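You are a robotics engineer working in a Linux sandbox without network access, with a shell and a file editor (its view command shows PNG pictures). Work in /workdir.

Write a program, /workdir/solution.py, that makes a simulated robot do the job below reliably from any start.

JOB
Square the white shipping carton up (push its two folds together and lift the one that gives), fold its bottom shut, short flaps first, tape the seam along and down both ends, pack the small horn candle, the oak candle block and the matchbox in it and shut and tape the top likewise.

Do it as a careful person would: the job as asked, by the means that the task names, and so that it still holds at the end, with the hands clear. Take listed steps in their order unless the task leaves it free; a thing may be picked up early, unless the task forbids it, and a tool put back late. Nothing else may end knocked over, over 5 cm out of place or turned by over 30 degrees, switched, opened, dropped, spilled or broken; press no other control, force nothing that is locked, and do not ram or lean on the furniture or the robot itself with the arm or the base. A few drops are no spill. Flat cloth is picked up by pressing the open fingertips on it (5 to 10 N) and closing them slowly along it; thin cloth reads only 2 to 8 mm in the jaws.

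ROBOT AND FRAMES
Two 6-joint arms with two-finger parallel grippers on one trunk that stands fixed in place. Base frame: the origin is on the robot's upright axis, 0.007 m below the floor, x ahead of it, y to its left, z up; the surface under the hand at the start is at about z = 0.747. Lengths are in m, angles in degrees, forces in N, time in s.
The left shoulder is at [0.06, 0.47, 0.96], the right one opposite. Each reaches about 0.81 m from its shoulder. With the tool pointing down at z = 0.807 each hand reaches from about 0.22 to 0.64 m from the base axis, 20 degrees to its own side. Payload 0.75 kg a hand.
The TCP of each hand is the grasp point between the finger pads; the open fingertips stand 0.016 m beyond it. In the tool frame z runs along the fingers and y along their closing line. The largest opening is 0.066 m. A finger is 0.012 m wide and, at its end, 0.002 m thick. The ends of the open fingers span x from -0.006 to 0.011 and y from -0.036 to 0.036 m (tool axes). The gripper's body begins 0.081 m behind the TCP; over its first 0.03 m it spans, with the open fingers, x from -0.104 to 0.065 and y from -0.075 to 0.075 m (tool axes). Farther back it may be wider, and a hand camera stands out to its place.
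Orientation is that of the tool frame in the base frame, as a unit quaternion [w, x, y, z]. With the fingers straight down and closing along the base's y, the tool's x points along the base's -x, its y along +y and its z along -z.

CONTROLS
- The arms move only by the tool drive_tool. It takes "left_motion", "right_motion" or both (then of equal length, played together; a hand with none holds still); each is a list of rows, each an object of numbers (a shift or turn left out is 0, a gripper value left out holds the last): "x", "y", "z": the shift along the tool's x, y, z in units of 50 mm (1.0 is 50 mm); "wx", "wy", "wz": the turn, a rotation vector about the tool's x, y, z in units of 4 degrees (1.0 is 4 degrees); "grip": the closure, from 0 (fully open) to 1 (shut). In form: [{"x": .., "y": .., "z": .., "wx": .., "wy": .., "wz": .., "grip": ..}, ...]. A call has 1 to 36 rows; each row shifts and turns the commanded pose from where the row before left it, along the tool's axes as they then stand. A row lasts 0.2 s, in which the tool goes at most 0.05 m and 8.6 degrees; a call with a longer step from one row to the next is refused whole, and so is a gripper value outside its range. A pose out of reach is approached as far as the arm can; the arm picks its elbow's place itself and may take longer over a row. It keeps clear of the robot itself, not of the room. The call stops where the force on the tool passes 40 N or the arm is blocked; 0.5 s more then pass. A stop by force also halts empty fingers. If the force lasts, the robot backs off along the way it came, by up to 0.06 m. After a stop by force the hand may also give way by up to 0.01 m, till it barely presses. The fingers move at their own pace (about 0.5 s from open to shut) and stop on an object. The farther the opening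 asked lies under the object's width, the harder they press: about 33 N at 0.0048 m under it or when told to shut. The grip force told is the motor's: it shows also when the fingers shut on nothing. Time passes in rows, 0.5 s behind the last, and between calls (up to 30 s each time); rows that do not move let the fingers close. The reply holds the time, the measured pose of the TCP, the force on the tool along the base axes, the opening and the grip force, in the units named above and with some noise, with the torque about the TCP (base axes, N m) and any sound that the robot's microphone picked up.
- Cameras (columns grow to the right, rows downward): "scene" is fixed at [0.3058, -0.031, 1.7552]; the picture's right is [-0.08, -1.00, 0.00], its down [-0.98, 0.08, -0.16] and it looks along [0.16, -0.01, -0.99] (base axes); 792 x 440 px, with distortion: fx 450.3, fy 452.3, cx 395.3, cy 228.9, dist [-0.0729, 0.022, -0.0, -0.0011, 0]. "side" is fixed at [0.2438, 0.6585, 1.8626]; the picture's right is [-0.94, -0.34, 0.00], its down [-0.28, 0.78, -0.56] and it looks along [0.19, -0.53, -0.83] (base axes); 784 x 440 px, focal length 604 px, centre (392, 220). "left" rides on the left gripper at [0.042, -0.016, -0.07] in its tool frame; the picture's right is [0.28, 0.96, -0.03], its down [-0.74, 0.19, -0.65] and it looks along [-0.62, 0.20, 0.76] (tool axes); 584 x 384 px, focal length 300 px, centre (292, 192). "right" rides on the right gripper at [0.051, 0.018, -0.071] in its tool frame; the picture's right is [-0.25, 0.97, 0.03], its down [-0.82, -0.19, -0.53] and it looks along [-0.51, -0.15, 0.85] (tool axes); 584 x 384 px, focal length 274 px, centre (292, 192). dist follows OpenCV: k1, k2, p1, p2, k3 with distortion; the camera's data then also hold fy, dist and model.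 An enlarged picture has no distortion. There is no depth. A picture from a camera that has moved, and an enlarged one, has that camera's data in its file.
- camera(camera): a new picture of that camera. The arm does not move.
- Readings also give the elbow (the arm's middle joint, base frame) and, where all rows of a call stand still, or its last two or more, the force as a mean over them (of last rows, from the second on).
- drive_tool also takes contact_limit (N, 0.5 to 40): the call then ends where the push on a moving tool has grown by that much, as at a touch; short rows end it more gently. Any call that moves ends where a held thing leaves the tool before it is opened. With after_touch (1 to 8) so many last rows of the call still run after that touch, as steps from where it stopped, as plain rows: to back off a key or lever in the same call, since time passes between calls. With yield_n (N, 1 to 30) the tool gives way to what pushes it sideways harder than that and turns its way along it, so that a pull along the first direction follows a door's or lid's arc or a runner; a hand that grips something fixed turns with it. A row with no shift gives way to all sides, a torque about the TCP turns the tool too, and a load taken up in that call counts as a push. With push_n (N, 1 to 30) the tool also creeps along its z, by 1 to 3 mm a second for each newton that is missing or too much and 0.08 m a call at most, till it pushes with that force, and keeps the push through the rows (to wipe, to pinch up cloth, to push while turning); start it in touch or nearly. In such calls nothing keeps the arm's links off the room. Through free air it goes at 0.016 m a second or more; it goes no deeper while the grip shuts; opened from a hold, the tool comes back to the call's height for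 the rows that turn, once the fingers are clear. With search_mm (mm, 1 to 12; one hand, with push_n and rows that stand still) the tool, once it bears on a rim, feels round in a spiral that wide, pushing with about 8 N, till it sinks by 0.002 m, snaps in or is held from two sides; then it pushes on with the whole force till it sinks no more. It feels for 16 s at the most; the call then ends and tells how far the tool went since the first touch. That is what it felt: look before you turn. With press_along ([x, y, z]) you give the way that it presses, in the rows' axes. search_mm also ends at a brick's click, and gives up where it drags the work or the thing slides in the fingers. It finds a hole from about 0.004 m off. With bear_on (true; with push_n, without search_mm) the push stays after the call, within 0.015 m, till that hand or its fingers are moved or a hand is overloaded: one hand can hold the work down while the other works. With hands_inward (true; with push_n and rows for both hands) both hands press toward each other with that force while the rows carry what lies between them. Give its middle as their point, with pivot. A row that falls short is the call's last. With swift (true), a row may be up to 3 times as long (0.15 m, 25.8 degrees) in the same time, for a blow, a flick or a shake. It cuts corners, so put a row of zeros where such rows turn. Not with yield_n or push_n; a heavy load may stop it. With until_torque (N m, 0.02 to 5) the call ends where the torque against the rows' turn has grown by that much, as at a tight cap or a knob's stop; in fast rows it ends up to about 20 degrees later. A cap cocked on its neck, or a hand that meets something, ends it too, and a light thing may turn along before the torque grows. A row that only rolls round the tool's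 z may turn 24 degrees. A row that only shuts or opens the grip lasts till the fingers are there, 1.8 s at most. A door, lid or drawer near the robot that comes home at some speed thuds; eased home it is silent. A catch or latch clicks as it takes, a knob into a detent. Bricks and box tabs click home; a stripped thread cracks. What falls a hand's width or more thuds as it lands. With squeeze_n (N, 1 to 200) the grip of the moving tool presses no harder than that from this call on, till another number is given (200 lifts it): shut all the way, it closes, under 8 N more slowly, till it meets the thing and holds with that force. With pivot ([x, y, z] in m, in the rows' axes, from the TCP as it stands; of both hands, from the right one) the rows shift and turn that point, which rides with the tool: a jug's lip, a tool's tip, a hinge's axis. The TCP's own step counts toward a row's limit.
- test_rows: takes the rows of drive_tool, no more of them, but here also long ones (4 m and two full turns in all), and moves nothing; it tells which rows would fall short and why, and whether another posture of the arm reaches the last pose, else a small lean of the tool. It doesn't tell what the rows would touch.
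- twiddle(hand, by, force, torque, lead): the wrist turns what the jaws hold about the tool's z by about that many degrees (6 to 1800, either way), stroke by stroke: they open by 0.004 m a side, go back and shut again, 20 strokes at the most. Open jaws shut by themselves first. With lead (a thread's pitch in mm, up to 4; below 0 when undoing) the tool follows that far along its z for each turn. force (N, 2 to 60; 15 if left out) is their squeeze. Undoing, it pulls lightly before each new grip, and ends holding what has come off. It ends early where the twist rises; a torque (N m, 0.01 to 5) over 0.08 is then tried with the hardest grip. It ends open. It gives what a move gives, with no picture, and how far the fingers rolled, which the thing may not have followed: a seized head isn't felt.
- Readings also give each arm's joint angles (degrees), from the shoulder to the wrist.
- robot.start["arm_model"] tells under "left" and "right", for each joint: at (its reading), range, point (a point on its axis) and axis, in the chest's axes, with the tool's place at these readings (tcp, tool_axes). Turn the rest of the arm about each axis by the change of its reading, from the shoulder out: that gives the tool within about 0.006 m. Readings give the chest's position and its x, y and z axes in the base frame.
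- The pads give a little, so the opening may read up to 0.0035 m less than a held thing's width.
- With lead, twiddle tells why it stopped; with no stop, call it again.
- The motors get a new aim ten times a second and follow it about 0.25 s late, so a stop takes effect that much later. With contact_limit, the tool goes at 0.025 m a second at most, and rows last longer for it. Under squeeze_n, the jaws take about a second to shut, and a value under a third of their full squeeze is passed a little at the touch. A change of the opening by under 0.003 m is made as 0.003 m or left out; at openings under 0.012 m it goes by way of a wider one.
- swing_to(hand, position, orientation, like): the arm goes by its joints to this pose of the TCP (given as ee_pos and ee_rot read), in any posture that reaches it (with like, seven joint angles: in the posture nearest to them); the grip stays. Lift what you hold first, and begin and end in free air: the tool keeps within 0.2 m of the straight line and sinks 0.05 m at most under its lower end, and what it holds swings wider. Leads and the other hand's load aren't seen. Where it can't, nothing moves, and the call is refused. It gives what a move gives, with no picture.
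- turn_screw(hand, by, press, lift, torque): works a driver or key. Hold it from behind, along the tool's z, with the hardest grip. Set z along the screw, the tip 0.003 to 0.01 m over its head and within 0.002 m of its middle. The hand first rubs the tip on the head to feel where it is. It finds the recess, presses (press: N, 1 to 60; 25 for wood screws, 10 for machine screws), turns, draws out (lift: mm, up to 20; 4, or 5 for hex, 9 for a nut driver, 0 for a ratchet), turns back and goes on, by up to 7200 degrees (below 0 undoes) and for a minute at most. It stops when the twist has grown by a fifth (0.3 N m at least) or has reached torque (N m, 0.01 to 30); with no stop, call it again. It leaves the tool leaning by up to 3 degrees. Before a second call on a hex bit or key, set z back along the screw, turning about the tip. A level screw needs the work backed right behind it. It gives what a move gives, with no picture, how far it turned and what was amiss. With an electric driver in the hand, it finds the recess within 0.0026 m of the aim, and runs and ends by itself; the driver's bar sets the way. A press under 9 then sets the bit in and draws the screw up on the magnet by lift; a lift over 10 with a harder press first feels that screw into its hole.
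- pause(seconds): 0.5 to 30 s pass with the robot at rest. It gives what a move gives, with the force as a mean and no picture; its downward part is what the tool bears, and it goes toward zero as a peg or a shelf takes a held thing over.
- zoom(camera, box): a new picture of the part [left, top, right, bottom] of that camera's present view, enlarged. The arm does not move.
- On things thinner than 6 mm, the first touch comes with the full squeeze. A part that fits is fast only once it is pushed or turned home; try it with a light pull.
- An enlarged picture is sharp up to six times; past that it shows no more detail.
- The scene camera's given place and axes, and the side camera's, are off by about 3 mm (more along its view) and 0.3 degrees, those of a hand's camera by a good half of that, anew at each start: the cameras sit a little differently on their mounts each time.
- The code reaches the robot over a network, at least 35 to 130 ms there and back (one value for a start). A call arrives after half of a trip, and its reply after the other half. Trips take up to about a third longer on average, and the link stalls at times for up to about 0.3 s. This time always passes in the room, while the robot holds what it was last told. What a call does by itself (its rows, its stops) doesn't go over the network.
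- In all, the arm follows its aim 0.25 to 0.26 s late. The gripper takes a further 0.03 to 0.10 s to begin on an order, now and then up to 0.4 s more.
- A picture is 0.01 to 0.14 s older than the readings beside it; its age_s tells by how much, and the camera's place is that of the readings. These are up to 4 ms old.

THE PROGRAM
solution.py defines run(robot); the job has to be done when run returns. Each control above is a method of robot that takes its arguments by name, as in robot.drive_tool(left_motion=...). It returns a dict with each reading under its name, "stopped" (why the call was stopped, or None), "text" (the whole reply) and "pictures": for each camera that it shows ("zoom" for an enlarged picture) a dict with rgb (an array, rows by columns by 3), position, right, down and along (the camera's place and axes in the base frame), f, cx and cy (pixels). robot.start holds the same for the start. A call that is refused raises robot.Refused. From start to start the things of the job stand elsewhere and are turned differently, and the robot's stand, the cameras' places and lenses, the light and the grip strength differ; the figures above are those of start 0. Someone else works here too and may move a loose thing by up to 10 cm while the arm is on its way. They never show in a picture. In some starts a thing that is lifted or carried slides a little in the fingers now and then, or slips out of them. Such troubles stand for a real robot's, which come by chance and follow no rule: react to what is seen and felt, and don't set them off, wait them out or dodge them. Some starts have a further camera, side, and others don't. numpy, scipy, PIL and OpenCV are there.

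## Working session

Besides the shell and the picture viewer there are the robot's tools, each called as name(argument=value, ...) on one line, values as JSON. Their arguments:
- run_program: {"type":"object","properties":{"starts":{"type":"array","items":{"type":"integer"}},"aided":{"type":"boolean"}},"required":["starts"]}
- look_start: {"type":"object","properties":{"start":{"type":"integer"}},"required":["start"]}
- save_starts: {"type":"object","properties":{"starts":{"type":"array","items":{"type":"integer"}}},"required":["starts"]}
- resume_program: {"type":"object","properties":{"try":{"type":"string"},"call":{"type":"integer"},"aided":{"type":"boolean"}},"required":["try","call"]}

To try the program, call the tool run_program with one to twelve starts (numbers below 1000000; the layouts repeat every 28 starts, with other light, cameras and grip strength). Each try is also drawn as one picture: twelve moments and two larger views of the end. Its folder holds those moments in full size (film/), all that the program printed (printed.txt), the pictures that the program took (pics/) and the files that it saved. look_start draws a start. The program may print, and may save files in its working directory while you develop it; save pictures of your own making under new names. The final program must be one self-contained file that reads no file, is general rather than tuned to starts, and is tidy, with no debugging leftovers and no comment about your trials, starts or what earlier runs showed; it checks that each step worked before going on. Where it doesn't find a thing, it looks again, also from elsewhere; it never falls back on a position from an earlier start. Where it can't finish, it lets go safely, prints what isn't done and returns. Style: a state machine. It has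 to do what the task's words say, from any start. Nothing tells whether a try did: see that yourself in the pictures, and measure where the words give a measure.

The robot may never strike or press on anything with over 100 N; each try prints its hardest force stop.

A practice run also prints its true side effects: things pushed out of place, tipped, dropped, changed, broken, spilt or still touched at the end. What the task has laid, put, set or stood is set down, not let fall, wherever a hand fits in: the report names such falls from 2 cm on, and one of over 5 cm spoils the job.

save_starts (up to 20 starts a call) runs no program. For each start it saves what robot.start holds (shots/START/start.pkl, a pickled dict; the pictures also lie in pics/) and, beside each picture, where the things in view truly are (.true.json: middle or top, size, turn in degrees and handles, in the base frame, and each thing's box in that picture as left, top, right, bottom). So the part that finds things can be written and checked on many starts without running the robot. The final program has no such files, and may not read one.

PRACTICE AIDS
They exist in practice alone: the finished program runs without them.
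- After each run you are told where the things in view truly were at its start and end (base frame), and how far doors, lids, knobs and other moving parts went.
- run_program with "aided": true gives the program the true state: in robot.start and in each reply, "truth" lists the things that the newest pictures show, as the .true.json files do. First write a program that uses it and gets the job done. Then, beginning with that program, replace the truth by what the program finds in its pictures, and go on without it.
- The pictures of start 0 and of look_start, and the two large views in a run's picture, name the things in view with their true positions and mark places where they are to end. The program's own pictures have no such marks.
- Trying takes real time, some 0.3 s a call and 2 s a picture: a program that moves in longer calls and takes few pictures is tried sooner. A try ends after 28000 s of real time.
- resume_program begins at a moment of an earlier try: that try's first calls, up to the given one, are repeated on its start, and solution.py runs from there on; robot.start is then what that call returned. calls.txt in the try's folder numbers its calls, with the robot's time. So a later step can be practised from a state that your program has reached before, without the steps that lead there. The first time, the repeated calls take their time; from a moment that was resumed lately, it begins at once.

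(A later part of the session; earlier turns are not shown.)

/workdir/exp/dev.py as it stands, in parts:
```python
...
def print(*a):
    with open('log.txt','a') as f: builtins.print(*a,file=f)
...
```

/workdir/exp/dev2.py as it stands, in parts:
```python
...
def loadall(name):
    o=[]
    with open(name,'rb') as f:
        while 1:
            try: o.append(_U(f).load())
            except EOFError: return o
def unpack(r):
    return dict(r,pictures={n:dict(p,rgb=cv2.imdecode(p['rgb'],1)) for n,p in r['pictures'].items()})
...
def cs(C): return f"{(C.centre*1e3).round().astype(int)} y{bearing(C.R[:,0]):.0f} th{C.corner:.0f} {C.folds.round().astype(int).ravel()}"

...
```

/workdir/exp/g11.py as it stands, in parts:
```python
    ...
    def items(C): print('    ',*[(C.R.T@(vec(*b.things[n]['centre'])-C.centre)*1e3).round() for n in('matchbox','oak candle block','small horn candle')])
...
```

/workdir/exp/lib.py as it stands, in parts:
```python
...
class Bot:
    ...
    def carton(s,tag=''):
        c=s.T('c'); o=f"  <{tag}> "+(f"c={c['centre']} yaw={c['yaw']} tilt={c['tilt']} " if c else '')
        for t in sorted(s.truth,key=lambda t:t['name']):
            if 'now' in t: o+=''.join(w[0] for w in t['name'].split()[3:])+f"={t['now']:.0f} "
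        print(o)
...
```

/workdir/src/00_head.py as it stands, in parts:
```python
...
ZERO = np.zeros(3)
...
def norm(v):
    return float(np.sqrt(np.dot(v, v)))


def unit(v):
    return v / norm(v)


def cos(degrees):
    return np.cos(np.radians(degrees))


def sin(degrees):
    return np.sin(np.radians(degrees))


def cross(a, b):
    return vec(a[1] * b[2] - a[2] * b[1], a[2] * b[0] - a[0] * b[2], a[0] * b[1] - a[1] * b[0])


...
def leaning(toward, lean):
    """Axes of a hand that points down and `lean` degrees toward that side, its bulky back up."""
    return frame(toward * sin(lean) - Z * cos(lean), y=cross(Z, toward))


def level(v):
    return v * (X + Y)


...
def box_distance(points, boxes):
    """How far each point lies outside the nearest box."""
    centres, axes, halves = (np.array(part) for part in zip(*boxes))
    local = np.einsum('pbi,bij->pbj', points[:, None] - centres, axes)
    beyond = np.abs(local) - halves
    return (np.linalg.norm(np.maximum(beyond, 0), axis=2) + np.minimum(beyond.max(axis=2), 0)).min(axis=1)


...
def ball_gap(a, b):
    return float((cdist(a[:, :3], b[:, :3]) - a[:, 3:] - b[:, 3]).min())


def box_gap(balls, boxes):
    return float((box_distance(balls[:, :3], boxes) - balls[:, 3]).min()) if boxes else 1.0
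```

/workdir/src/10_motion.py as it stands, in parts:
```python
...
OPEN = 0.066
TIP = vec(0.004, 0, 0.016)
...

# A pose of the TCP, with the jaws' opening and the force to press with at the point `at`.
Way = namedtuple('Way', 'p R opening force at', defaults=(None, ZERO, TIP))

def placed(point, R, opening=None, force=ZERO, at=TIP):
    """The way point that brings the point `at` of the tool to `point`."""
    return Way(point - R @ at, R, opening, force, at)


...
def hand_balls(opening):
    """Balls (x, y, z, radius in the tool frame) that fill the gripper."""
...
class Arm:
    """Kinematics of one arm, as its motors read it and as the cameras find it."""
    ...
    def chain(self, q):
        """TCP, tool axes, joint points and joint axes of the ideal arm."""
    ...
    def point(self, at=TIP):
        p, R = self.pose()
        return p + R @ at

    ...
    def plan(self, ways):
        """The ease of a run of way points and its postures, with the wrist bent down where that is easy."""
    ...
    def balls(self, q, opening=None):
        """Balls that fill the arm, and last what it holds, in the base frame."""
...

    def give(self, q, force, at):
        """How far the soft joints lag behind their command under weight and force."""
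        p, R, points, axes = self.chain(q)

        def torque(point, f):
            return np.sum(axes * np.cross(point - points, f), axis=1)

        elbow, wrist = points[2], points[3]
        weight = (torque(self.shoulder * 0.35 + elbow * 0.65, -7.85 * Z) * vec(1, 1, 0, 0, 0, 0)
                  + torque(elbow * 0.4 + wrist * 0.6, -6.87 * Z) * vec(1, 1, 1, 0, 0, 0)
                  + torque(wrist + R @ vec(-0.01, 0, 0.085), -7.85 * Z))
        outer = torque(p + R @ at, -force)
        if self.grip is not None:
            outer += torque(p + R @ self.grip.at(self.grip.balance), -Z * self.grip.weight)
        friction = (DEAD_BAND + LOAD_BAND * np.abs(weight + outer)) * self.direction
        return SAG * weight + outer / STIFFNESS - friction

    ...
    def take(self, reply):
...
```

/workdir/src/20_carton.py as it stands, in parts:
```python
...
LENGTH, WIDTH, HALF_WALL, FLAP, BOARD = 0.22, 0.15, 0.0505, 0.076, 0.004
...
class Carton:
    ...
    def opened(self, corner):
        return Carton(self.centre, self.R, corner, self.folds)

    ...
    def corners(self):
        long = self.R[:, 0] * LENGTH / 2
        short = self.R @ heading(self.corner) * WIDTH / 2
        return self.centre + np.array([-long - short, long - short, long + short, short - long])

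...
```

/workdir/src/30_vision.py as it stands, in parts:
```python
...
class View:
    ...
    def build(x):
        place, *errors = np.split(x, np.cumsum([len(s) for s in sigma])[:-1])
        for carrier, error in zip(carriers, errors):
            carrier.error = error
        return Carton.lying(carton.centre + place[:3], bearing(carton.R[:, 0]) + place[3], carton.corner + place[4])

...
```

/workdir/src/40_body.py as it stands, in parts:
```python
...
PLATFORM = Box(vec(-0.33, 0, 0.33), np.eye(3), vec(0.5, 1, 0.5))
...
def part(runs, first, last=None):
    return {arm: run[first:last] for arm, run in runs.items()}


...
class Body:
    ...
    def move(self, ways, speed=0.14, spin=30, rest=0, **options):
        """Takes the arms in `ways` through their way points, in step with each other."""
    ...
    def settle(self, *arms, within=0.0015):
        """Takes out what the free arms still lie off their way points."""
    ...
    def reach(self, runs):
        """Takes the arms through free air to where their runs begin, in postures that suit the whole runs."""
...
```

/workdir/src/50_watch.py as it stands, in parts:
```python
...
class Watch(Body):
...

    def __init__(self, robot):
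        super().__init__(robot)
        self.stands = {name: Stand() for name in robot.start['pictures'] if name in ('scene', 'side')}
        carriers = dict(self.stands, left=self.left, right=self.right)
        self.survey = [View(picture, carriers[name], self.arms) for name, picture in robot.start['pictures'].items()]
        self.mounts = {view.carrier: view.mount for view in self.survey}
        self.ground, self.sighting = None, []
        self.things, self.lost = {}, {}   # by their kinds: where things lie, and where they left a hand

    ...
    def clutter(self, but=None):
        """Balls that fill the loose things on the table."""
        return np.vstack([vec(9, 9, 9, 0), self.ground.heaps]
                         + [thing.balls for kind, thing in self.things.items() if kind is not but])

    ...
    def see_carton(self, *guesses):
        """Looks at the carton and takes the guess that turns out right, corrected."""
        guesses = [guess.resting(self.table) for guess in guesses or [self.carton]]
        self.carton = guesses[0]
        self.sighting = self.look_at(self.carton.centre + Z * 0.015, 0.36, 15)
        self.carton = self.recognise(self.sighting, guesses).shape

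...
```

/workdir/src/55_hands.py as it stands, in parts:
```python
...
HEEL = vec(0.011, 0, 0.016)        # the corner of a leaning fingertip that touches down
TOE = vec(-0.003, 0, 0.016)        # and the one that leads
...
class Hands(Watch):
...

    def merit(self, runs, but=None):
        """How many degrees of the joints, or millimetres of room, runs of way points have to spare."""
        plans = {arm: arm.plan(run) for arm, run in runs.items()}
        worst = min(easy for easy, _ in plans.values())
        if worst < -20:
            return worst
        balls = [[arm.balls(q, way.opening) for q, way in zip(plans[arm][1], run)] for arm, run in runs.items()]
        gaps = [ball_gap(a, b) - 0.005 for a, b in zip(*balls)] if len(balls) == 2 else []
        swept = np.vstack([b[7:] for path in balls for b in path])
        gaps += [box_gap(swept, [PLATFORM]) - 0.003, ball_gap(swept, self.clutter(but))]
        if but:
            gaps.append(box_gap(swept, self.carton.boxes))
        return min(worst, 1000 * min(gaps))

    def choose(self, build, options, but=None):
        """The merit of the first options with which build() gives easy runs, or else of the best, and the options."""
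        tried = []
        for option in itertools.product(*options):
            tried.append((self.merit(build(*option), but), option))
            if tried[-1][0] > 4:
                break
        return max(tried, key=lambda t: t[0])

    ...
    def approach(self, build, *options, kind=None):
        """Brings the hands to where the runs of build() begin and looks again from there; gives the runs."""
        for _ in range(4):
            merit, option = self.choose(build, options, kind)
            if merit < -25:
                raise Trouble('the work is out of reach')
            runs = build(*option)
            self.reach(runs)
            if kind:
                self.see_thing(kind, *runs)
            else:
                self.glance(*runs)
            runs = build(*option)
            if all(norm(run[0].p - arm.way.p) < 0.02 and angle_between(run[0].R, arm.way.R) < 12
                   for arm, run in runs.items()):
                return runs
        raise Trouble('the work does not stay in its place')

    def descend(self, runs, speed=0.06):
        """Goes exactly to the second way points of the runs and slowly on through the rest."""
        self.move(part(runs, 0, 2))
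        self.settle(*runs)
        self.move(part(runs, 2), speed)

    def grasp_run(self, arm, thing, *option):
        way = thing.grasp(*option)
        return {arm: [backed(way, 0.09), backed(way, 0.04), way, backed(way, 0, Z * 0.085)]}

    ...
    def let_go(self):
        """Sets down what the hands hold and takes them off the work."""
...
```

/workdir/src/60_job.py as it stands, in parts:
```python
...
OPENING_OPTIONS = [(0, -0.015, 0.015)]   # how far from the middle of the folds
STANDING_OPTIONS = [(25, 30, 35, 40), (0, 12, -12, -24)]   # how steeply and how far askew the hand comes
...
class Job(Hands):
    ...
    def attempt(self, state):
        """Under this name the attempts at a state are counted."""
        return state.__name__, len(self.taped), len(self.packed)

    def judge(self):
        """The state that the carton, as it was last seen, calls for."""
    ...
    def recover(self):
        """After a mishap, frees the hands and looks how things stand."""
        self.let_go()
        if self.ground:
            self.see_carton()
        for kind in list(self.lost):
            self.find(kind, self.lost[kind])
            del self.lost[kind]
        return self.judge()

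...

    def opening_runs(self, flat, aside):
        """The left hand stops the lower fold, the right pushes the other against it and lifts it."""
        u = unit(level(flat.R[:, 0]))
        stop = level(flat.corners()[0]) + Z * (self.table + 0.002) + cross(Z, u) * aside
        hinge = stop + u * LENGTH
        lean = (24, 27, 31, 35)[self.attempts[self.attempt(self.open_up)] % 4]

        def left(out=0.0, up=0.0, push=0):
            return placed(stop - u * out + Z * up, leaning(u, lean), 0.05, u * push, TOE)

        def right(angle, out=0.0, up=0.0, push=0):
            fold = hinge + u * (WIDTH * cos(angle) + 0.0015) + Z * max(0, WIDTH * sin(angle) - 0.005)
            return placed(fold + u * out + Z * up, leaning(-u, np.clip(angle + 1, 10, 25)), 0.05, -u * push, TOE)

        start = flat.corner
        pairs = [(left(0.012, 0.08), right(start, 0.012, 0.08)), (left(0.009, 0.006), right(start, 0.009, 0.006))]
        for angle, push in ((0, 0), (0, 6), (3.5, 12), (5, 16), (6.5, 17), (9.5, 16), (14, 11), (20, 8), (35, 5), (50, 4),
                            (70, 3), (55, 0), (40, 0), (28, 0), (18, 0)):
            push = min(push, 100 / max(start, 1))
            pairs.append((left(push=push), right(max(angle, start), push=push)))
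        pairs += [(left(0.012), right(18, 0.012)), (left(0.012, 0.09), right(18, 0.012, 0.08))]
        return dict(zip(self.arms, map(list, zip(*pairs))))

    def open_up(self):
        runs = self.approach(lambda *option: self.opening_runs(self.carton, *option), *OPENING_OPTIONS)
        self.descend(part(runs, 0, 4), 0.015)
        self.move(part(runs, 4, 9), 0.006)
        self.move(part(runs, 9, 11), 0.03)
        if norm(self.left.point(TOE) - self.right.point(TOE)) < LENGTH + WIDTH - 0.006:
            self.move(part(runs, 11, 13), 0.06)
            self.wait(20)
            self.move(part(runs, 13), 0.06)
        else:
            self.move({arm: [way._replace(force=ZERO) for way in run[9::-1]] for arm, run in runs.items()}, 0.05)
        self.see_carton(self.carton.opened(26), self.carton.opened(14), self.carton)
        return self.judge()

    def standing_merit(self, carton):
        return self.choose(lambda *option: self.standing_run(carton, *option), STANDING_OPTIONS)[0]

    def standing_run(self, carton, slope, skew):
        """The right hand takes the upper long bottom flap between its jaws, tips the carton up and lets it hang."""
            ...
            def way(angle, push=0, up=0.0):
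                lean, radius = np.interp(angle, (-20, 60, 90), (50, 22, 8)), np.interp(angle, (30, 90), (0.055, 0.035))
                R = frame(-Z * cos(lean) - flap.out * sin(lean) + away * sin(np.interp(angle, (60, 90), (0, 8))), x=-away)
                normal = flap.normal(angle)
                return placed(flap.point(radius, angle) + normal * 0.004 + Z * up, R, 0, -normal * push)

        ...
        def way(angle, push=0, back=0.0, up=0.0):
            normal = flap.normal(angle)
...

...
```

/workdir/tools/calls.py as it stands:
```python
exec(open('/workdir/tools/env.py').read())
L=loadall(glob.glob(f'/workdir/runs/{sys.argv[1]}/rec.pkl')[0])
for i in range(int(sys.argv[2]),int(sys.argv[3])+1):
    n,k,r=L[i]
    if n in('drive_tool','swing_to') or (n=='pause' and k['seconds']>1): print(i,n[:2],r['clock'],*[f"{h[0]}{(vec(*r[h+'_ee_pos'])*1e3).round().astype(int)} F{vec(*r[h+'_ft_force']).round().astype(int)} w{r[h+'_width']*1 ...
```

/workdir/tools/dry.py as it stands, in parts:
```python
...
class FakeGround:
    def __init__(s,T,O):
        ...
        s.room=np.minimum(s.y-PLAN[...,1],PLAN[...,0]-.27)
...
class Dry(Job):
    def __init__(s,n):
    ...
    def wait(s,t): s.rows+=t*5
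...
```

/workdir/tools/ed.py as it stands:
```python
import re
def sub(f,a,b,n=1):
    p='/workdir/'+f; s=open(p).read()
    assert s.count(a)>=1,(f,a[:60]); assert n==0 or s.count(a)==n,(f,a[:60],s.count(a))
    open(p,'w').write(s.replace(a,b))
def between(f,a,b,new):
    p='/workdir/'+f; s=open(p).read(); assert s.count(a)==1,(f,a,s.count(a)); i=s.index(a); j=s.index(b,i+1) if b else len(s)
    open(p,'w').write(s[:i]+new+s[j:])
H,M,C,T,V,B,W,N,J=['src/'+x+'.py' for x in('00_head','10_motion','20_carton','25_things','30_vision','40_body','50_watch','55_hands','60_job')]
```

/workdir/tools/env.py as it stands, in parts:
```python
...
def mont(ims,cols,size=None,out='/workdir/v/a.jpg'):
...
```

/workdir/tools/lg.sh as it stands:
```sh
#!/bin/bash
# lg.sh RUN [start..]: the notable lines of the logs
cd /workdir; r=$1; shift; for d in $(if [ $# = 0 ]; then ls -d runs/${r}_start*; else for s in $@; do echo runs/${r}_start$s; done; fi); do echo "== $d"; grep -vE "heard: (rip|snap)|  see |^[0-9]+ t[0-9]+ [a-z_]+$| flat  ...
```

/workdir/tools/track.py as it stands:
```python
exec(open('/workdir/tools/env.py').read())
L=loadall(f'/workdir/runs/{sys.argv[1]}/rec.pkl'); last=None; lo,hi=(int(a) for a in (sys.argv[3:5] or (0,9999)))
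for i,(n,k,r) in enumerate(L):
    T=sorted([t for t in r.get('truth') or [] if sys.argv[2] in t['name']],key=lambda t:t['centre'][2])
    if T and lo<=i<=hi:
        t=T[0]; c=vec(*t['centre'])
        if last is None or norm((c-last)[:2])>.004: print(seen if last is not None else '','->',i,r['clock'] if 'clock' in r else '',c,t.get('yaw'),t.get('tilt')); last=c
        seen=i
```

View /workdir/runs/051_start121/film.png

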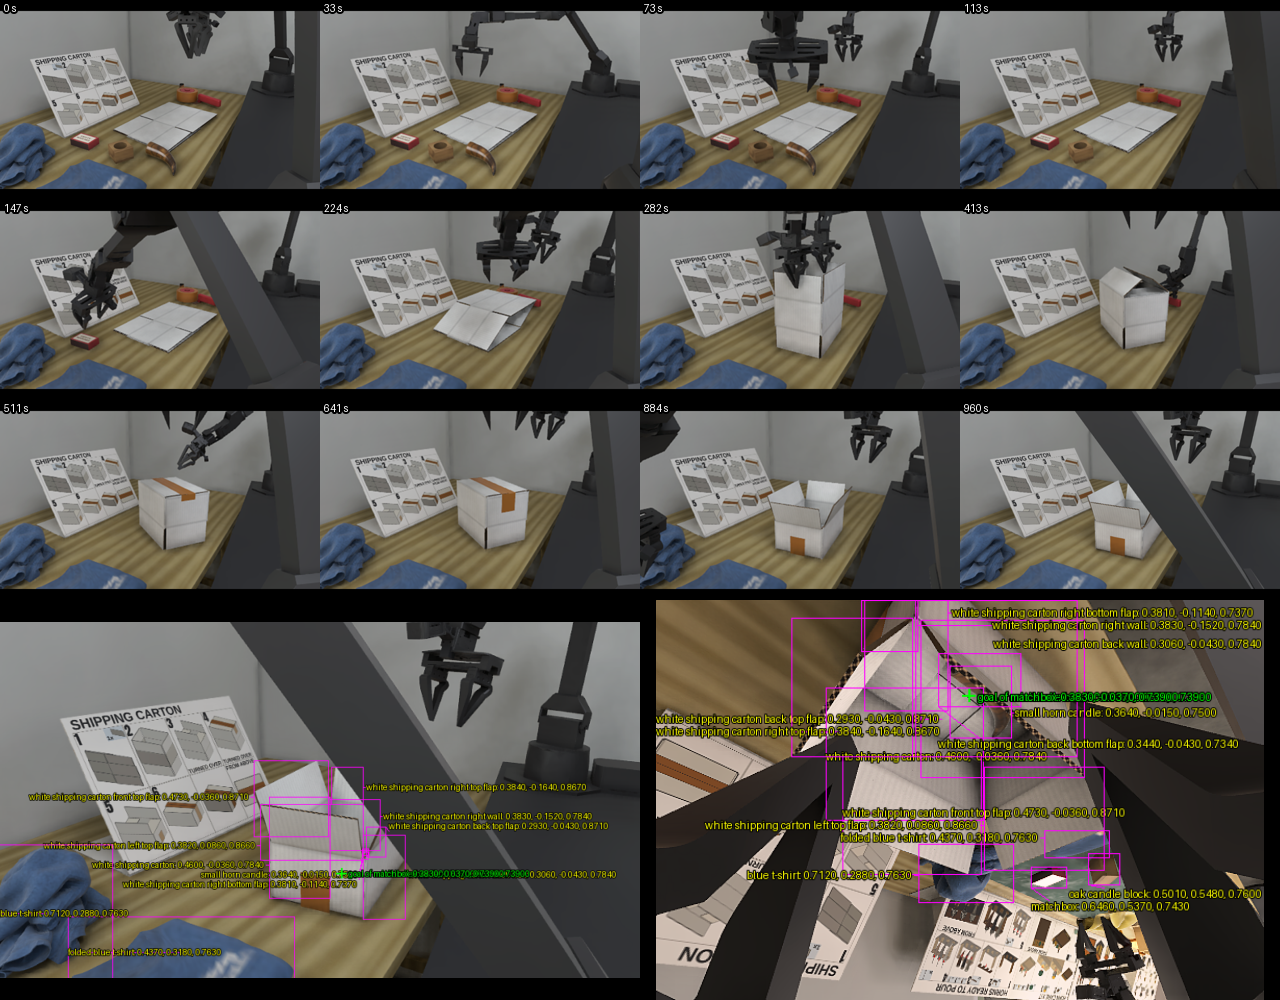

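```bash
cd /workdir && W=260 tools/lg.sh 051 114 115 120; grep -n open_up runs/051_start114/log.txt | head -2; n=$(grep open_up runs/051_start114/log.txt | head -1 | cut -d' ' -f1); python3 tools/calls.py 051_start114 $n $((n+16)); python3 tools/calls.py 051_start117 140 153
```

```text
== runs/051_start114
STOPPED 100 200.4 stopped in row 6 (left hand): the force on the tool passed its limit at 40 N (the readings are from after the stop); the commanded
102 t203 TROUBLE stopped in row 6 (left hand): the force on the tool passed its limit at 40 N (the readings are from after the stop); the commanded pose is now the mea ['descend', 'move', 'play']
STOPPED 126 228.2 stopped in row 5 (left hand): the force on the tool passed its limit at 40 N (the readings are from after the stop); the commanded
128 t230 TROUBLE stopped in row 5 (left hand): the force on the tool passed its limit at 40 N (the readings are from after the stop); the commanded pose is now the mea ['descend', 'move', 'play']
STOPPED 152 255.6 stopped in row 4 (left hand): the force on the tool passed its limit at 40 N (the readings are from after the stop); the commanded
154 t257 TROUBLE stopped in row 4 (left hand): the force on the tool passed its limit at 40 N (the readings are from after the stop); the commanded pose is now the mea ['descend', 'move', 'play']
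167 t272 END
0:take_stock 64:clear 76:clear 89:clear 89:align 89:open_up 102:recover 115:align 115:open_up 128:recover 141:align 141:open_up 154:recover 167:align 
== runs/051_start115
  ! 137 right hand out of reach, approached as far as the arm can: row 2 (row 2: the arm would meet the robot's body; short by 0.013 m and 0.0 degrees)
139 t274 TROUBLE a pose was out of reach ['descend', 'move', 'play']
  ! 158 right hand out of reach, approached as far as the arm can: row 2 (row 2: the arm would meet the robot's body; short by 0.013 m and 0.0 degrees)
160 t301 TROUBLE a pose was out of reach ['descend', 'move', 'play']
  ! 179 right hand out of reach, approached as far as the arm can: row 2 (row 2: the arm would meet the robot's body; short by 0.012 m and 0.0 degrees)
181 t329 TROUBLE a pose was out of reach ['descend', 'move', 'play']
193 t342 END
0:take_stock 58:clear 69:clear 83:clear 95:clear 107:clear 107:align 107:open_up 130:stand_up 139:recover 151:stand_up 160:recover 172:stand_up 181:recover 
== runs/051_start120
67 t122   close Horn [357 196 736] 28 [-3.6 -2.1  2. ] y0.4 k0.994
100 t188   refind Matchbox [678 162 735] 59 [-0.1  1.1 -0.9] y-0.1 k1.013
100 t188   tight 0 []
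112 t203   refind Matchbox [717 183 734] 46 [-0.7  1.7 -1.2] y-0.3 k1.012
126 t221   refind Matchbox [746 208 735] 31 [-1.1  2.1 -0.4] y0.6 k1.013
126 t221 TROUBLE there is no way to push it to a better place ['park', 'shove']
137 t232 TROUBLE there is no way to push it to a better place ['park', 'shove']
148 t240 TROUBLE there is no way to push it to a better place ['park', 'shove']
159 t248 TROUBLE there is no way to push it to a better place ['park', 'shove']
170 t256 END
0:take_stock 64:clear 76:clear 88:clear 100:clear 112:clear 126:clear 126:recover 137:clear 137:recover 148:clear 148:recover 159:clear 159:recover 
7:89 t186 open_up
13:115 t216 open_up
89 dr 185.8 l[614 649 849] F[ 1  0 -5] w62.2 r[ 383 -316  985] F[7 2 1] w66.0 
90 dr 189.7 l[614 649 850] F[ 4  2 -4] w62.2 r[ 455 -250  832] F[-8 -4  2] w50.0 
91 dr 194.2 l[450 165 835] F[2 0 5] w50.2 r[ 456 -249  832] F[-7 -4  2] w50.0 
97 dr 197.2 l[451 162 763] F[-9  6  7] w49.8 r[ 450 -243  758] F[-4 -1  6] w49.6 
98 dr 198.0 l[452 161 762] F[-8  8 14] w50.7 r[ 452 -244  756] F[-6  0  6] w49.8 
99 dr 198.8 l[452 161 762] F[-6  7 12] w50.8 r[ 454 -247  756] F[ 2  4 -3] w50.0 
100 dr 200.4 l[457 159 763] F[ 6 -3  0] w50.2 r[ 458 -242  754] F[3 3 0] w50.0 stopped in row 6 (left hand): the force on the too
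101 sw 201.8 l[458 159 763] F[-10   7   7] w53.4 r[ 458 -242  754] F[2 2 0] w50.0 
102 sw 202.6 l[458 159 763] F[-10   8   8] w53.4 r[ 459 -242  754] F[-6 -2  5] w50.0 
103 sw 203.5 l[458 158 763] F[-12  10  10] w53.6 r[ 459 -242  754] F[-5 -2  3] w50.0 
104 sw 204.3 l[458 158 763] F[-12  10  10] w53.6 r[ 459 -242  754] F[-10  -3   4] w50.0 
105 dr 205.3 l[460 158 763] F[-6  7  7] w65.6 r[ 460 -242  754] F[-9 -3  3] w50.0 
145 dr 254.8 l[431  66 764] F[-7  7  4] w50.0 r[ 460 -344  761] F[ 1 -1  3] w50.0 
146 dr 256.6 l[431  54 760] F[-6 10  4] w50.0 r[ 459 -334  755] F[-5 -9  5] w50.0 
147 dr 263.0 l[432  53 760] F[-1 11  3] w50.0 r[ 459 -332  785] F[ 7 -8 -4] w50.0 
148 dr 265.6 l[432  53 760] F[5 2 2] w50.0 r[ 457 -314  833] F[ 4 -7 -3] w50.0 
149 dr 268.0 l[432  53 760] F[1 2 4] w49.7 r[ 449 -238  888] F[-1 -3 -6] w50.0 
150 pa 288.6 l[432  53 760] F[0 2 3] w49.7 r[ 449 -238  888] F[ 0 -3 -6] w50.0 
151 dr 293.8 l[428  67 850] F[-1  0 -5] w50.0 r[ 459 -343  871] F[-1  0 -6] w50.0 
152 dr 295.8 l[ 337  -26 1008] F[-8 15 -6] w65.9 r[ 459 -343  872] F[-2 -1 -6] w50.0 
153 dr 298.8 l[ 338  -26 1008] F[-9 16 -6] w65.9 r[ 300 -206 1003] F[7 6 2] w65.9 
```

```bash
cd /workdir && cat > /tmp/t.py <<'E'
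exec(open('/workdir/tools/env.py').read())
j,n=loadall(glob.glob('/workdir/runs/051_start115/state_130_*')[0])[0]
a=j.right; print(cs(j.carton), np.degrees(a.offsets).round(1), a.shift)
m,o=j.choose(lambda *o: j.standing_run(j.carton,*o),STANDING_OPTIONS); print(m,o)
run=j.standing_run(j.carton,*o)[a]; path=a.plan(run)[1]
b=Arm('right'); b.lean=np.eye(3)
for q,w in list(zip(path,run))[:7]:
    B=a.balls(q,w.opening)[7:]; qq=q-a.give(q,ZERO,TIP); N=b.balls(qq,w.opening)[7:]
    d=box_distance(N[:,:3],[PLATFORM])-N[:,3]
    print(round(box_gap(B,[PLATFORM]),4),round(box_gap(b.balls(q,w.opening)[7:],[PLATFORM]),4),d.min().round(4),d.argmin()+7,N[d.argmin()])
L=loadall('/workdir/runs/051_start115/rec.pkl')
for i in (131,137):
    b.take(L[i][2]); N=b.balls(b.read)[7:]; d=box_distance(N[:,:3],[PLATFORM])-N[:,3]; print(i,d.min(),d.argmin()+7,N[d.argmin()])
E
python3 /tmp/t.py
```

```text
[ 431 -153  786] y-68 th29 [0 0 0 0 0 0 0 0] [-0.8  0.1 -0.3  3.4 -0.6  0.7] [-0.0002 -0.0019  0.0011]
7.392193737208867 (25, 0)
0.0218 0.0194 0.0228 37 [ 0.1955 -0.2235  0.8579  0.015 ]
0.0128 0.0094 0.0092 37 [ 0.1942 -0.2224  0.8081  0.015 ]
0.0341 0.0234 0.0291 51 [ 0.2001 -0.1271  0.8662  0.018 ]
0.0509 0.041 0.0475 51 [ 0.2064 -0.1248  0.8844  0.018 ]
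0.0693 0.0598 0.0667 51 [ 0.2144 -0.1218  0.9021  0.018 ]
0.0864 0.079 0.0861 37 [ 0.2652 -0.1943  0.8638  0.015 ]
0.1301 0.1283 0.1335 37 [ 0.2846 -0.1885  0.9244  0.015 ]
131 0.21834308290656865 24 [ 0.2892 -0.212   1.0189  0.005 ]
137 0.011954001504432335 37 [ 0.1946 -0.225   0.8409  0.015 ]
```

```bash
cd /workdir && cat >> /tmp/t.py <<'E'
for i in (132,133,137,158,179):
    b.take(L[i][2]); N=b.balls(b.read); d=box_distance(N[:,:3],[PLATFORM])-N[:,3]; print(i,L[i][0],b.read_pose[0],np.degrees(b.read).round(),[(k,round(d[k]*1e3),(N[k,:3]*1e3).round().tolist()) for k in np.argsort(d)[:4]])
E
python3 /tmp/t.py | tail -5; grep -h "meet the robot" runs/*/log.txt runs/*/printed.txt | cut -c1-200 | sort | uniq -c | sort -rn | head -12
```

```text
132 drive_tool [ 0.294  -0.1904  0.8762] [  71.   12.  150. -125.   54.   72.] [(np.int64(37), 20, [196.0, -225.0, 853.0]), (np.int64(41), 25, [203.0, -240.0, 853.0]), (np.int64(36), 39, [204.0, -221.0, 872.0]), (np.int64(40), 44, [211.0, -235.0, 872.0])]
133 pause [ 0.2938 -0.1902  0.876 ] [  71.   12.  150. -125.   54.   72.] [(np.int64(37), 19, [196.0, -225.0, 852.0]), (np.int64(41), 25, [203.0, -240.0, 853.0]), (np.int64(36), 38, [203.0, -221.0, 872.0]), (np.int64(40), 43, [210.0, -235.0, 872.0])]
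137 drive_tool [ 0.2921 -0.1891  0.8642] [  71.   15.  150. -128.   56.   75.] [(np.int64(37), 12, [195.0, -225.0, 841.0]), (np.int64(41), 19, [202.0, -239.0, 841.0]), (np.int64(36), 29, [202.0, -221.0, 860.0]), (np.int64(40), 35, [209.0, -235.0, 861.0])]
158 drive_tool [ 0.2918 -0.1913  0.8632] [  71.   15.  150. -128.   56.   75.] [(np.int64(37), 11, [194.0, -227.0, 840.0]), (np.int64(41), 18, [201.0, -242.0, 841.0]), (np.int64(36), 28, [202.0, -223.0, 859.0]), (np.int64(40), 34, [209.0, -237.0, 860.0])]
179 drive_tool [ 0.2908 -0.1896  0.8637] [  72.   15.  150. -129.   56.   76.] [(np.int64(37), 11, [194.0, -226.0, 840.0]), (np.int64(41), 18, [201.0, -240.0, 840.0]), (np.int64(36), 28, [201.0, -222.0, 859.0]), (np.int64(40), 33, [208.0, -236.0, 860.0])]
      1 horiz rail down [ 0.3  -0.15  0.87] right hand would fall short: row 20, 21, 22, 23, 24, 25, 26, 27, 28, 29, 30, 31, 32, 33, 34 (row 20: the arm would meet the robot's body; short by 0.0
      1 horiz cam down [ 0.4   -0.15   0.805] right hand would fall short: row 33, 34 (row 33: the arm would meet the robot's body; short by 0.005 m and 0.0 degrees; no clear posture reaches the l
      1 horiz cam down [ 0.35 -0.15  0.86] right hand would fall short: row 22, 23, 24, 25, 26, 27, 28, 29, 30, 31, 32, 33, 34 (row 22: the arm would meet the robot's body; short by 0.008 m and
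      1 horiz cam down [ 0.3  -0.15  0.87] right hand would fall short: row 20, 21, 22, 23, 24, 25, 26, 27, 28, 29, 30, 31, 32, 33, 34 (row 20: the arm would meet the robot's body; short by 0.0
      1 horiz cam down [ 0.25  -0.15   0.895] right hand would fall short: row 15, 16, 17, 18, 19, 20, 21, 22, 23, 24, 25, 26, 27, 28, 29, 30, 31, 32, 33, 34 (row 15: the arm would meet the robot'
      1 horiz cam down [ 0.2   -0.15   0.895] right hand would fall short: row 15, 16, 17, 18, 19, 20, 21, 22, 23, 24, 25, 26, 27, 28, 29, 30, 31, 32, 33, 34 (row 15: the arm would meet the robot'
      1 down [ 0.19  -0.1    0.824] right hand would fall short: row 21, 22, 23, 24, 25, 26, 27, 28, 29, 30, 31, 32, 33, 34 (row 21: the arm would meet the robot's body; short by 0.006 m
      1 down [ 0.17  -0.3    0.848] right hand would fall short: row 15, 16, 17, 18, 19, 20, 21, 22, 23, 24, 25, 26, 27, 28, 29, 30, 31, 32, 33, 34 (row 15: the arm would meet the robot'
      1 down [ 0.17  -0.1    0.848] right hand would fall short: row 15, 16, 17, 18, 19, 20, 21, 22, 23, 24, 25, 26, 27, 28, 29, 30, 31, 32, 33, 34 (row 15: the arm would meet the robot'
      1 down [ 0.15  -0.25   0.848] right hand would fall short: row 15, 16, 17, 18, 19, 20, 21, 22, 23, 24, 25, 26, 27, 28, 29, 30, 31, 32, 33, 34 (row 15: the arm would meet the robot'
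      1 down [ 0.15  -0.1    0.848] right hand would fall short: row 15, 16, 17, 18, 19, 20, 21, 22, 23, 24, 25, 26, 27, 28, 29, 30, 31, 32, 33, 34 (row 15: the arm would meet the robot'
      1 down [ 0.1   -0.1    0.848] right hand would fall short: row 15, 16, 17, 18, 19, 20, 21, 22, 23, 24, 25, 26, 27, 28, 29, 30, 31, 32, 33, 34 (row 15: the arm would meet the robot'
```

```bash
cd /workdir && python3 tools/track.py 051_start120 matchbox; python3 tools/track.py 048_start120 matchbox; python3 tools/calls.py 051_start120 88 126 left; python3 - <<'E'
exec(open('/workdir/tools/env.py').read())
L=loadall('/workdir/runs/051_start120/rec.pkl')
print([(i,L[i][0]) for i in range(88,101)])
ims=[np.ascontiguousarray(list(unpack(L[i][2])['pictures'].values())[0]['rgb'][...,::-1]) for i in range(88,101) if L[i][0] in('camera','zoom')]
for i in range(89,96):
    P=unpack(L[i][2])['pictures']; print(i,list(P))
ims=[np.ascontiguousarray(unpack(L[i][2])['pictures']['left']['rgb'][...,::-1]) for i in range(89,108) if L[i][0]=='drive_tool' and 'left' in L[i][2]['pictures']]
mont(ims[:9],3,(390,256))
E
```

```text
 -> 0 0.0 [0.685 0.206 0.746] 58.0 0
92 -> 93 180.7 [0.676 0.157 0.746] 59.0 0
104 -> 105 199.1 [0.716 0.178 0.746] 46.0 0
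118 -> 119 215.7 [0.745 0.202 0.746] 30.0 0
 -> 0 0.0 [0.685 0.206 0.746] 58.0 0
85 -> 86 165.7 [0.731 0.232 0.746] 35.0 0
102 -> 103 195.3 [0.519 0.603 0.862] 2.0 21
103 -> 104 198.0 [0.505 0.744 0.831] 21.0 1
88 dr 166.8 l[641 617 853] F[ 0 -1 -6] w65.9 
89 dr 173.3 l[628 160 842] F[-14   4   2] w0.0 
92 dr 175.8 l[630 161 801] F[ 4 -1  3] w0.0 
93 dr 180.7 l[678 235 841] F[10 -1 -6] w0.0 
94 dr 182.7 l[580 293 895] F[11 -3 -2] w65.9 
95 dr 186.5 l[580 293 896] F[13 -3 -3] w65.9 
101 dr 191.8 l[622 111 841] F[-14   6   2] w0.0 
104 dr 194.3 l[621 110 802] F[1 0 4] w0.0 
105 dr 199.1 l[668 185 838] F[ 0  1 -5] w0.0 
106 dr 201.1 l[572 254 896] F[12 -5 -2] w65.9 
107 dr 202.1 l[572 255 896] F[12 -4 -2] w65.9 
113 dr 207.5 l[664 156 836] F[-10   7   5] w0.0 
116 dr 210.0 l[665 156 801] F[-6  5  4] w0.0 
117 dr 210.8 l[665 158 796] F[-11   8   5] w0.0 
118 dr 211.6 l[667 156 799] F[-5  3 -1] w0.0 
119 dr 215.7 l[691 201 838] F[11 -5 -8] w0.0 
120 dr 218.1 l[596 252 897] F[12 -6 -3] w65.8 
121 dr 219.6 l[595 253 896] F[11 -6 -2] w65.8 
[(88, 'drive_tool'), (89, 'drive_tool'), (90, 'pause'), (91, 'camera'), (92, 'drive_tool'), (93, 'drive_tool'), (94, 'drive_tool'), (95, 'drive_tool'), (96, 'pause'), (97, 'camera'), (98, 'camera'), (99, 'zoom'), (100, 'zoom')]
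89 []
90 []
91 ['left']
92 []
93 []
94 []
95 []Traceback (most recent call last):
  File "<stdin>", line 8, in <module>
  File "<string>", line 14, in mont
IndexError: list index out of range
```

View /workdir/v/a.jpg

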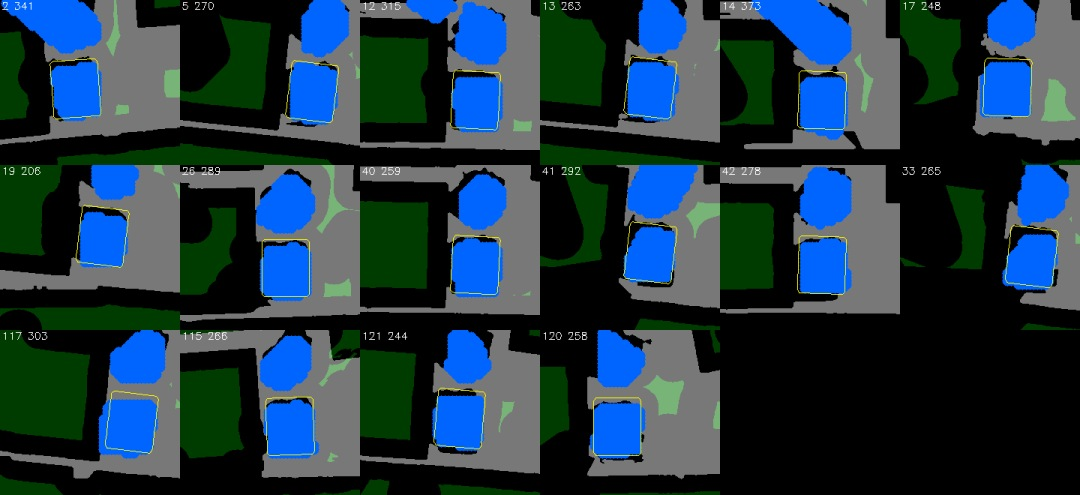

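```bash
cd /workdir && python3 - <<'E'
exec(open('tools/ed.py').read())
sub(M,'''    def give(self, q, force, at):''','''    def ideal_hand(self, q):
        """Balls that fill the gripper to its corners, where the robot takes it to be."""
        p, R = self.chain(q)[:2]
        local = np.vstack([hand_balls(OPEN), RAIL_CORNERS])
        return np.c_[p + local[:, :3] @ R.T, local[:, 3]]

    def give(self, q, force, at):''')
sub(M,'''
# A pose of the TCP, with''','''RAIL_CORNERS = np.array(list(itertools.product((-0.025, 0.017), (-0.075, 0.075), (-0.098, -0.072), [0.002])))

# A pose of the TCP, with''')
sub(N,'''        gaps += [box_gap(swept, [PLATFORM]) - 0.003, ball_gap(swept, self.clutter(but))]
''','''        ideal = [arm.ideal_hand(q) for arm in runs for q in plans[arm][1]]
        gaps += [box_gap(np.vstack([swept] + ideal), [PLATFORM]) - 0.003, ball_gap(swept, self.clutter(but))]
''')
sub(N,'''    def merit(self, runs, but=None):''','''    def __init__(self, robot):
        super().__init__(robot)
        self.option, self.failures = None, Counter()   # the options in use, and how often each has failed

    def merit(self, runs, but=None):''')
sub(N,"tried.append((self.merit(build(*option), but), option))","tried.append((min(self.merit(build(*option), but), 5) - 4 * self.failures[option], option))")
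sub(N,'''            runs = build(*option)
            self.reach(runs)
''','''            self.option, runs = option, build(*option)
            self.reach(runs)
''')
sub(J,'''        self.let_go()
        if self.ground:''','''        self.failures[self.option] += 1
        self.option = None
        self.let_go()
        if self.ground:''')
sub(N,'''    def grasp_run(self''','''    def feel(self, runs):
        """Presses on as the first way points say; gives the rest of the runs, shifted to where the hands met the surface."""
        self.move(part(runs, 0, 1), 0.03)
        felt = {}
        for arm, (way, *rest) in runs.items():
            inward = unit(way.force)
            off = inward * np.clip(inward @ (arm.point(way.at) - way.p - way.R @ way.at), -0.015, 0.015)
            felt[arm] = [later._replace(p=later.p + off) for later in rest]
        return felt

    def grasp_run(self''')
between(J,"    def opening_runs(","    def standing_merit(",'''    def opening_runs(self, flat, aside):
        """The left hand stops the lower fold, the right pushes the other against it and lifts it."""
        u = unit(level(flat.R[:, 0]))
        stop = level(flat.corners()[0]) + Z * self.table + cross(Z, u) * aside
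        lean = (24, 27, 31, 35)[self.attempts[self.attempt(self.open_up)] % 4]
        sole = norm(HEEL - TOE)
        hinge = stop + u * LENGTH + Z * sole * sin(10)

        def left(out=0.0, up=0.0, push=0, down=0):
            return placed(stop - u * out + Z * (up + sole * sin(lean)), leaning(u, lean), 0.05, u * push - Z * down, TOE)

        def right(angle, out=0.0, up=0.0, push=0, down=0):
            fold = hinge + u * (WIDTH * cos(angle) + 0.0015) + Z * max(0, WIDTH * sin(angle) - 0.005)
            return placed(fold + u * out + Z * up, leaning(-u, np.clip(angle + 1, 10, 25)), 0.05, -u * push - Z * down, TOE)

        start = flat.corner
        pairs = [(left(0.012, 0.08), right(0, 0.012, 0.08)), (left(0.01, 0.012), right(0, 0.01, 0.012)),
                 (left(0.01, down=7), right(0, 0.01, down=7))]
        for angle, push in ((0, 0), (0, 6), (3.5, 12), (5, 16), (6.5, 17), (9.5, 16), (14, 11), (20, 8), (35, 5), (50, 4),
                            (70, 3), (55, 0), (40, 0), (28, 0), (18, 0)):
            push = min(push, 100 / max(start, 1))
            pairs.append((left(push=push, down=4), right(max(angle, start), push=push)))
        pairs += [(left(0.012), right(18, 0.012)), (left(0.012, 0.09), right(18, 0.012, 0.08))]
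        return dict(zip(self.arms, map(list, zip(*pairs))))

    def open_up(self):
        entry = self.approach(lambda *option: self.opening_runs(self.carton, *option), *OPENING_OPTIONS)
        self.hover(entry)
        runs = self.feel(part(entry, 2))
        self.move(part(runs, 0, 2), 0.015)
        self.move(part(runs, 2, 7), 0.006)
        self.move(part(runs, 7, 9), 0.03)
        if norm(self.left.point(TOE) - self.right.point(TOE)) < LENGTH + WIDTH - 0.006:
            self.move(part(runs, 9, 11), 0.06)
            self.wait(20)
            self.move(part(runs, 11), 0.06)
        else:
            self.move({arm: [way._replace(force=ZERO) for way in run[7::-1]] + entry[arm][1::-1]
                       for arm, run in runs.items()}, 0.05)
        self.see_carton(self.carton.opened(26), self.carton.opened(14), self.carton)
        return self.judge()

''')
between(N,"    def descend(","    def feel(",'''    def hover(self, runs):
        """Goes exactly to the second way points of the runs."""
        self.move(part(runs, 0, 2))
        self.settle(*runs)

    def descend(self, runs, speed=0.06):
        self.hover(runs)
        self.move(part(runs, 2), speed)

''')
E
cat tools/dry.py; cat tools/smoke.py
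```

```text
exec(open('/workdir/tools/env.py').read())
class FakeGround:
    def __init__(s,T,O):
        t=T.get('folded blue t-shirt'); s.y=t['centre'][1]-.12 if t else .25
        s.plain=(PLAN[...,1]>s.y+.31)&(PLAN[...,0]>.33)&(PLAN[...,0]<.65)
        s.room=np.minimum(s.y-PLAN[...,1],PLAN[...,0]-.27)
        g=PLAN[::6,::6].reshape(-1,3); g=g[(abs(g-t['centre'])[:,:2]<[.1,.08]).all(1)] if t else g[:0]; s.heaps=np.c_[g+Z*(O[2]+.022),np.full(len(g),.022)]
    def margin(s,p): return s.y-p[:,1]
    def add(s,t): pass
class Dry(Job):
    def __init__(s,n):
        super().__init__(start(n)); s.n=n; s.rows=0; s.reset(); O,u,a=LAY[n%28]['flat']; s.table=O[2]; T=truth0(n)
        s.carton=Carton.lying(O+u*.185+Z*FLAT_HEIGHT,bearing(u),FLAT_CORNER); s.ground=FakeGround(T,O)
        s.things={k:truething(k,T[TN[k]]) for k in TN if TN[k] in T}
        if Gun not in s.things: s.things[Gun]=Gun(O+u*.5,turn(Z,bearing(u)+90))
        for a in s.arms: a.width=OPEN
    def reset(s): s.worst={}
    def note(s,k,v): s.worst[k]=min(s.worst.get(k,999),round(v))
    def play(s,steps,**o):
        n=len(next(iter(steps.values()))); s.rows+=n+3; free=sys._getframe(1).f_code.co_name =='follow'; s.heard='rip'
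        for i in range(n):
            for a,st in steps.items():
                if not free: s.note('jump',-np.degrees(np.abs(st[i][0]-a.q).max()))
                a.q,a.way=st[i]; a.read=a.q
                if a.way.opening is not None: a.width=max(a.way.opening,a.grip.width if a.grip else .003)
                if not free: s.note('ease'+a.name[0],ease(a.q)); s.note('elb'+a.name[0],np.degrees(a.q[2]))
            if i%2 and i<n-1: continue
            B=[a.balls(a.q) for a in s.arms]; s.note('arms',1e3*ball_gap(*B)); B=np.vstack([b for b,a in zip(B,s.arms) if a in steps])
            s.note('plat',1e3*box_gap(B,[PLATFORM])); s.note('table',1e3*((B[:,2]-B[:,3]).min()-s.table))
            if sys._getframe(2).f_code.co_name in('sweep','wring'): s.note('box',1e3*box_gap(B,s.carton.boxes))
        return True
    def wait(s,t): s.rows+=t*5
    def anchor(s,a): pass
    def see_gun(s,a): pass
    def swing(s,a,q): a.q=a.read=q
    def holds(s,a): return a.grip is not None
    def hand_views(s,*a): return []
    def room_views(s,*a): return []
    def see_thing(s,*a): pass
    def see_flat(s,g): s.carton=g
    def shove(s,*a): s.last=p=super().shove(*a); s.worst['opt'].append(f'shove {p.centre[:2].round(2)} {bearing(p.R[:,0]):.0f}'); s.note('jump',-99); return p
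    def find(s,k,near): s.things[k]=k(level(s.last.centre)+Z*s.table,s.last.R,1)
    def glance(s,*a): pass
    def recognise(s,v,g,aloft=0): return Fit(g[0],1,100,None)
    def choose(s,build,options,but=None):
        r=super().choose(build,options,but)
        if sys._getframe(1).f_code.co_name in('approach','easiest','tape'): s.worst.setdefault('opt',[]).append((round(r[0]),*[getattr(o,'name',o) for o in r[1]]))
        return r
LIM=dict(jump=-26,easel=-1,easer=-1,elbl=37,elbr=37,arms=8,plat=4,table=-8,box=5)
def dry(n,first='clear',only=None):
    j=Dry(n); st=getattr(j,first); out=[]
    for _ in range(40):
        if not st: break
        j.reset(); name=st.__name__
        try: st=st()
        except Trouble as e: out.append(f"{name} FAIL {e} {j.worst.get('opt')} L{traceback.extract_tb(e.__traceback__)[1].lineno}"); break
        bad={k:v for k,v in j.worst.items() if k in LIM and v<LIM[k]}
        if bad or only: out.append(f"{name} {bad} {j.worst.get('opt','')}".replace("'",''))
    print(n,round(j.rows/5),'s',' | '.join(out))
if __name__=='__main__':
    for n in sys.argv[1:]: dry(int(n),only=len(sys.argv)==2)
"""runs the built solution.py on an ideal kinematic robot, perception stubbed"""
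import sys,os,pickle,shutil,glob,numpy as np
n=int(sys.argv[1]); D=f'/tmp/smoke_start{n}'; shutil.rmtree(D,ignore_errors=True); os.makedirs(D); os.chdir(D)
S={}; exec(compile(open('/workdir/solution.py').read(),'/workdir/solution.py','exec'),S)
if 'truething' not in S: exec(open('/workdir/exp/dev2.py').read(),S)
globals().update({k:v for k,v in S.items() if not k.startswith('__')})
LAY=pickle.load(open('/workdir/shots/lay.pkl','rb')); T=dict(pickle.load(open('/workdir/shots/more.pkl','rb')).get(n,{}),**{t['name']:t for t in LAY[n]['things']}); O,u,_=LAY[n]['flat']
class Fake:
    class Refused(Exception): pass
    def __init__(s):
        s.start=pickle.load(open(f'/workdir/shots/{n}/start.pkl','rb')); s.r=dict(s.start); s.A={h:Arm(h) for h in('left','right')}
        for a in s.A.values(): a.take(s.start); a.lean=np.eye(3); a.cmd=a.chain(a.read)[:2]
    def go(s,h,p,R,near=None):
        a=s.A[h]; a.cmd=p,R; q=a.solve(Way(p,R),a.read if near is None else near)
        if q is not None: a.read=q+a.give(q,ZERO,TIP)
        p,R=a.chain(a.read)[:2]; s.r.update({h+'_ee_pos':list(p),h+'_ee_rot':list(np.roll(Rotation.from_matrix(R).as_quat(),1)),h+'_joint angles':list(np.insert(np.degrees(a.read),2,0))})
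    def out(s,t,pics={}): s.r['clock']=round(s.r['clock']+t,1); return dict(s.r,stopped=None,text='',pictures=pics)
    def drive_tool(s,left_motion=(),right_motion=(),**o):
        assert set(o)<={'squeeze_n','contact_limit'}
        for h,rows in(('left',left_motion),('right',right_motion)):
            for r in rows:
                p,R=s.A[h].cmd; s.go(h,p+R@vec(r['x'],r['y'],r['z'])*.05,R@exp_rot(np.radians(4*vec(r['wx'],r['wy'],r['wz']))))
                if 'grip' in r:
                    f=sys._getframe(); k=None
                    while f: k=f.f_locals['kind'] if f.f_code.co_name=='pick' else k; f=f.f_back
                    g=getattr(JOB[0],h).grip; s.r[h+'_width']=max((1-r['grip'])*OPEN,g.width if g else k.breadth/1e3 if k else .003)
        return s.out(.5+.2*max(len(left_motion),len(right_motion)))
    def swing_to(s,hand,position,orientation,like): s.go(hand,vec(*position),Rotation.from_quat(np.roll(orientation,-1)).as_matrix()); return s.out(1)
    def pause(s,seconds): assert .5<=seconds<=30; return s.out(seconds)
    def camera(s,camera): return s.out(0,{camera:s.start['pictures'][camera]})
    def zoom(s,camera,box): return s.out(0,{'zoom':s.start['pictures'][camera]})
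JOB=[]; i0=Job.__init__; Job.__init__=lambda s,r:(JOB.append(s),i0(s,r))[1]
S['fit']=lambda v,b,sg,sp: Fit(b(np.zeros(len(sg))),.9,300,np.zeros(len(sg)))
S['find_flat']=lambda v,t: [Carton.lying(O+u*.185+Z*FLAT_HEIGHT,bearing(u),FLAT_CORNER)]
def srch(v,k,t,reg,*a):
    if k in JOB[0].things: return k(PLAN[reg].mean(0)+Z*t,np.eye(3))
    return truething(k,T[TN[k]])
S['search']=lambda *a: Fit(srch(*a),.9,50,None)
class G:
    def __init__(s,*a): s.heaps=np.zeros((0,4)); s.plain=(PLAN[...,1]>.5)&(PLAN[...,0]<.65); s.room=np.minimum(.2-PLAN[...,1],PLAN[...,0]-.2)
    def margin(s,p): return .2-p[:,1]
    def add(s,t): pass
S['Ground']=S['G']=G
if os.path.exists('/workdir/tools/smoke_more.py'): exec(open('/workdir/tools/smoke_more.py').read())
S['run'](Fake())
if os.path.exists('log.txt'): L=open('log.txt').read().split('\n'); print(len(L),'lines'); print('\n'.join([l for l in L[:-6] if 'TROUBLE' in l]+L[-6:]))
```

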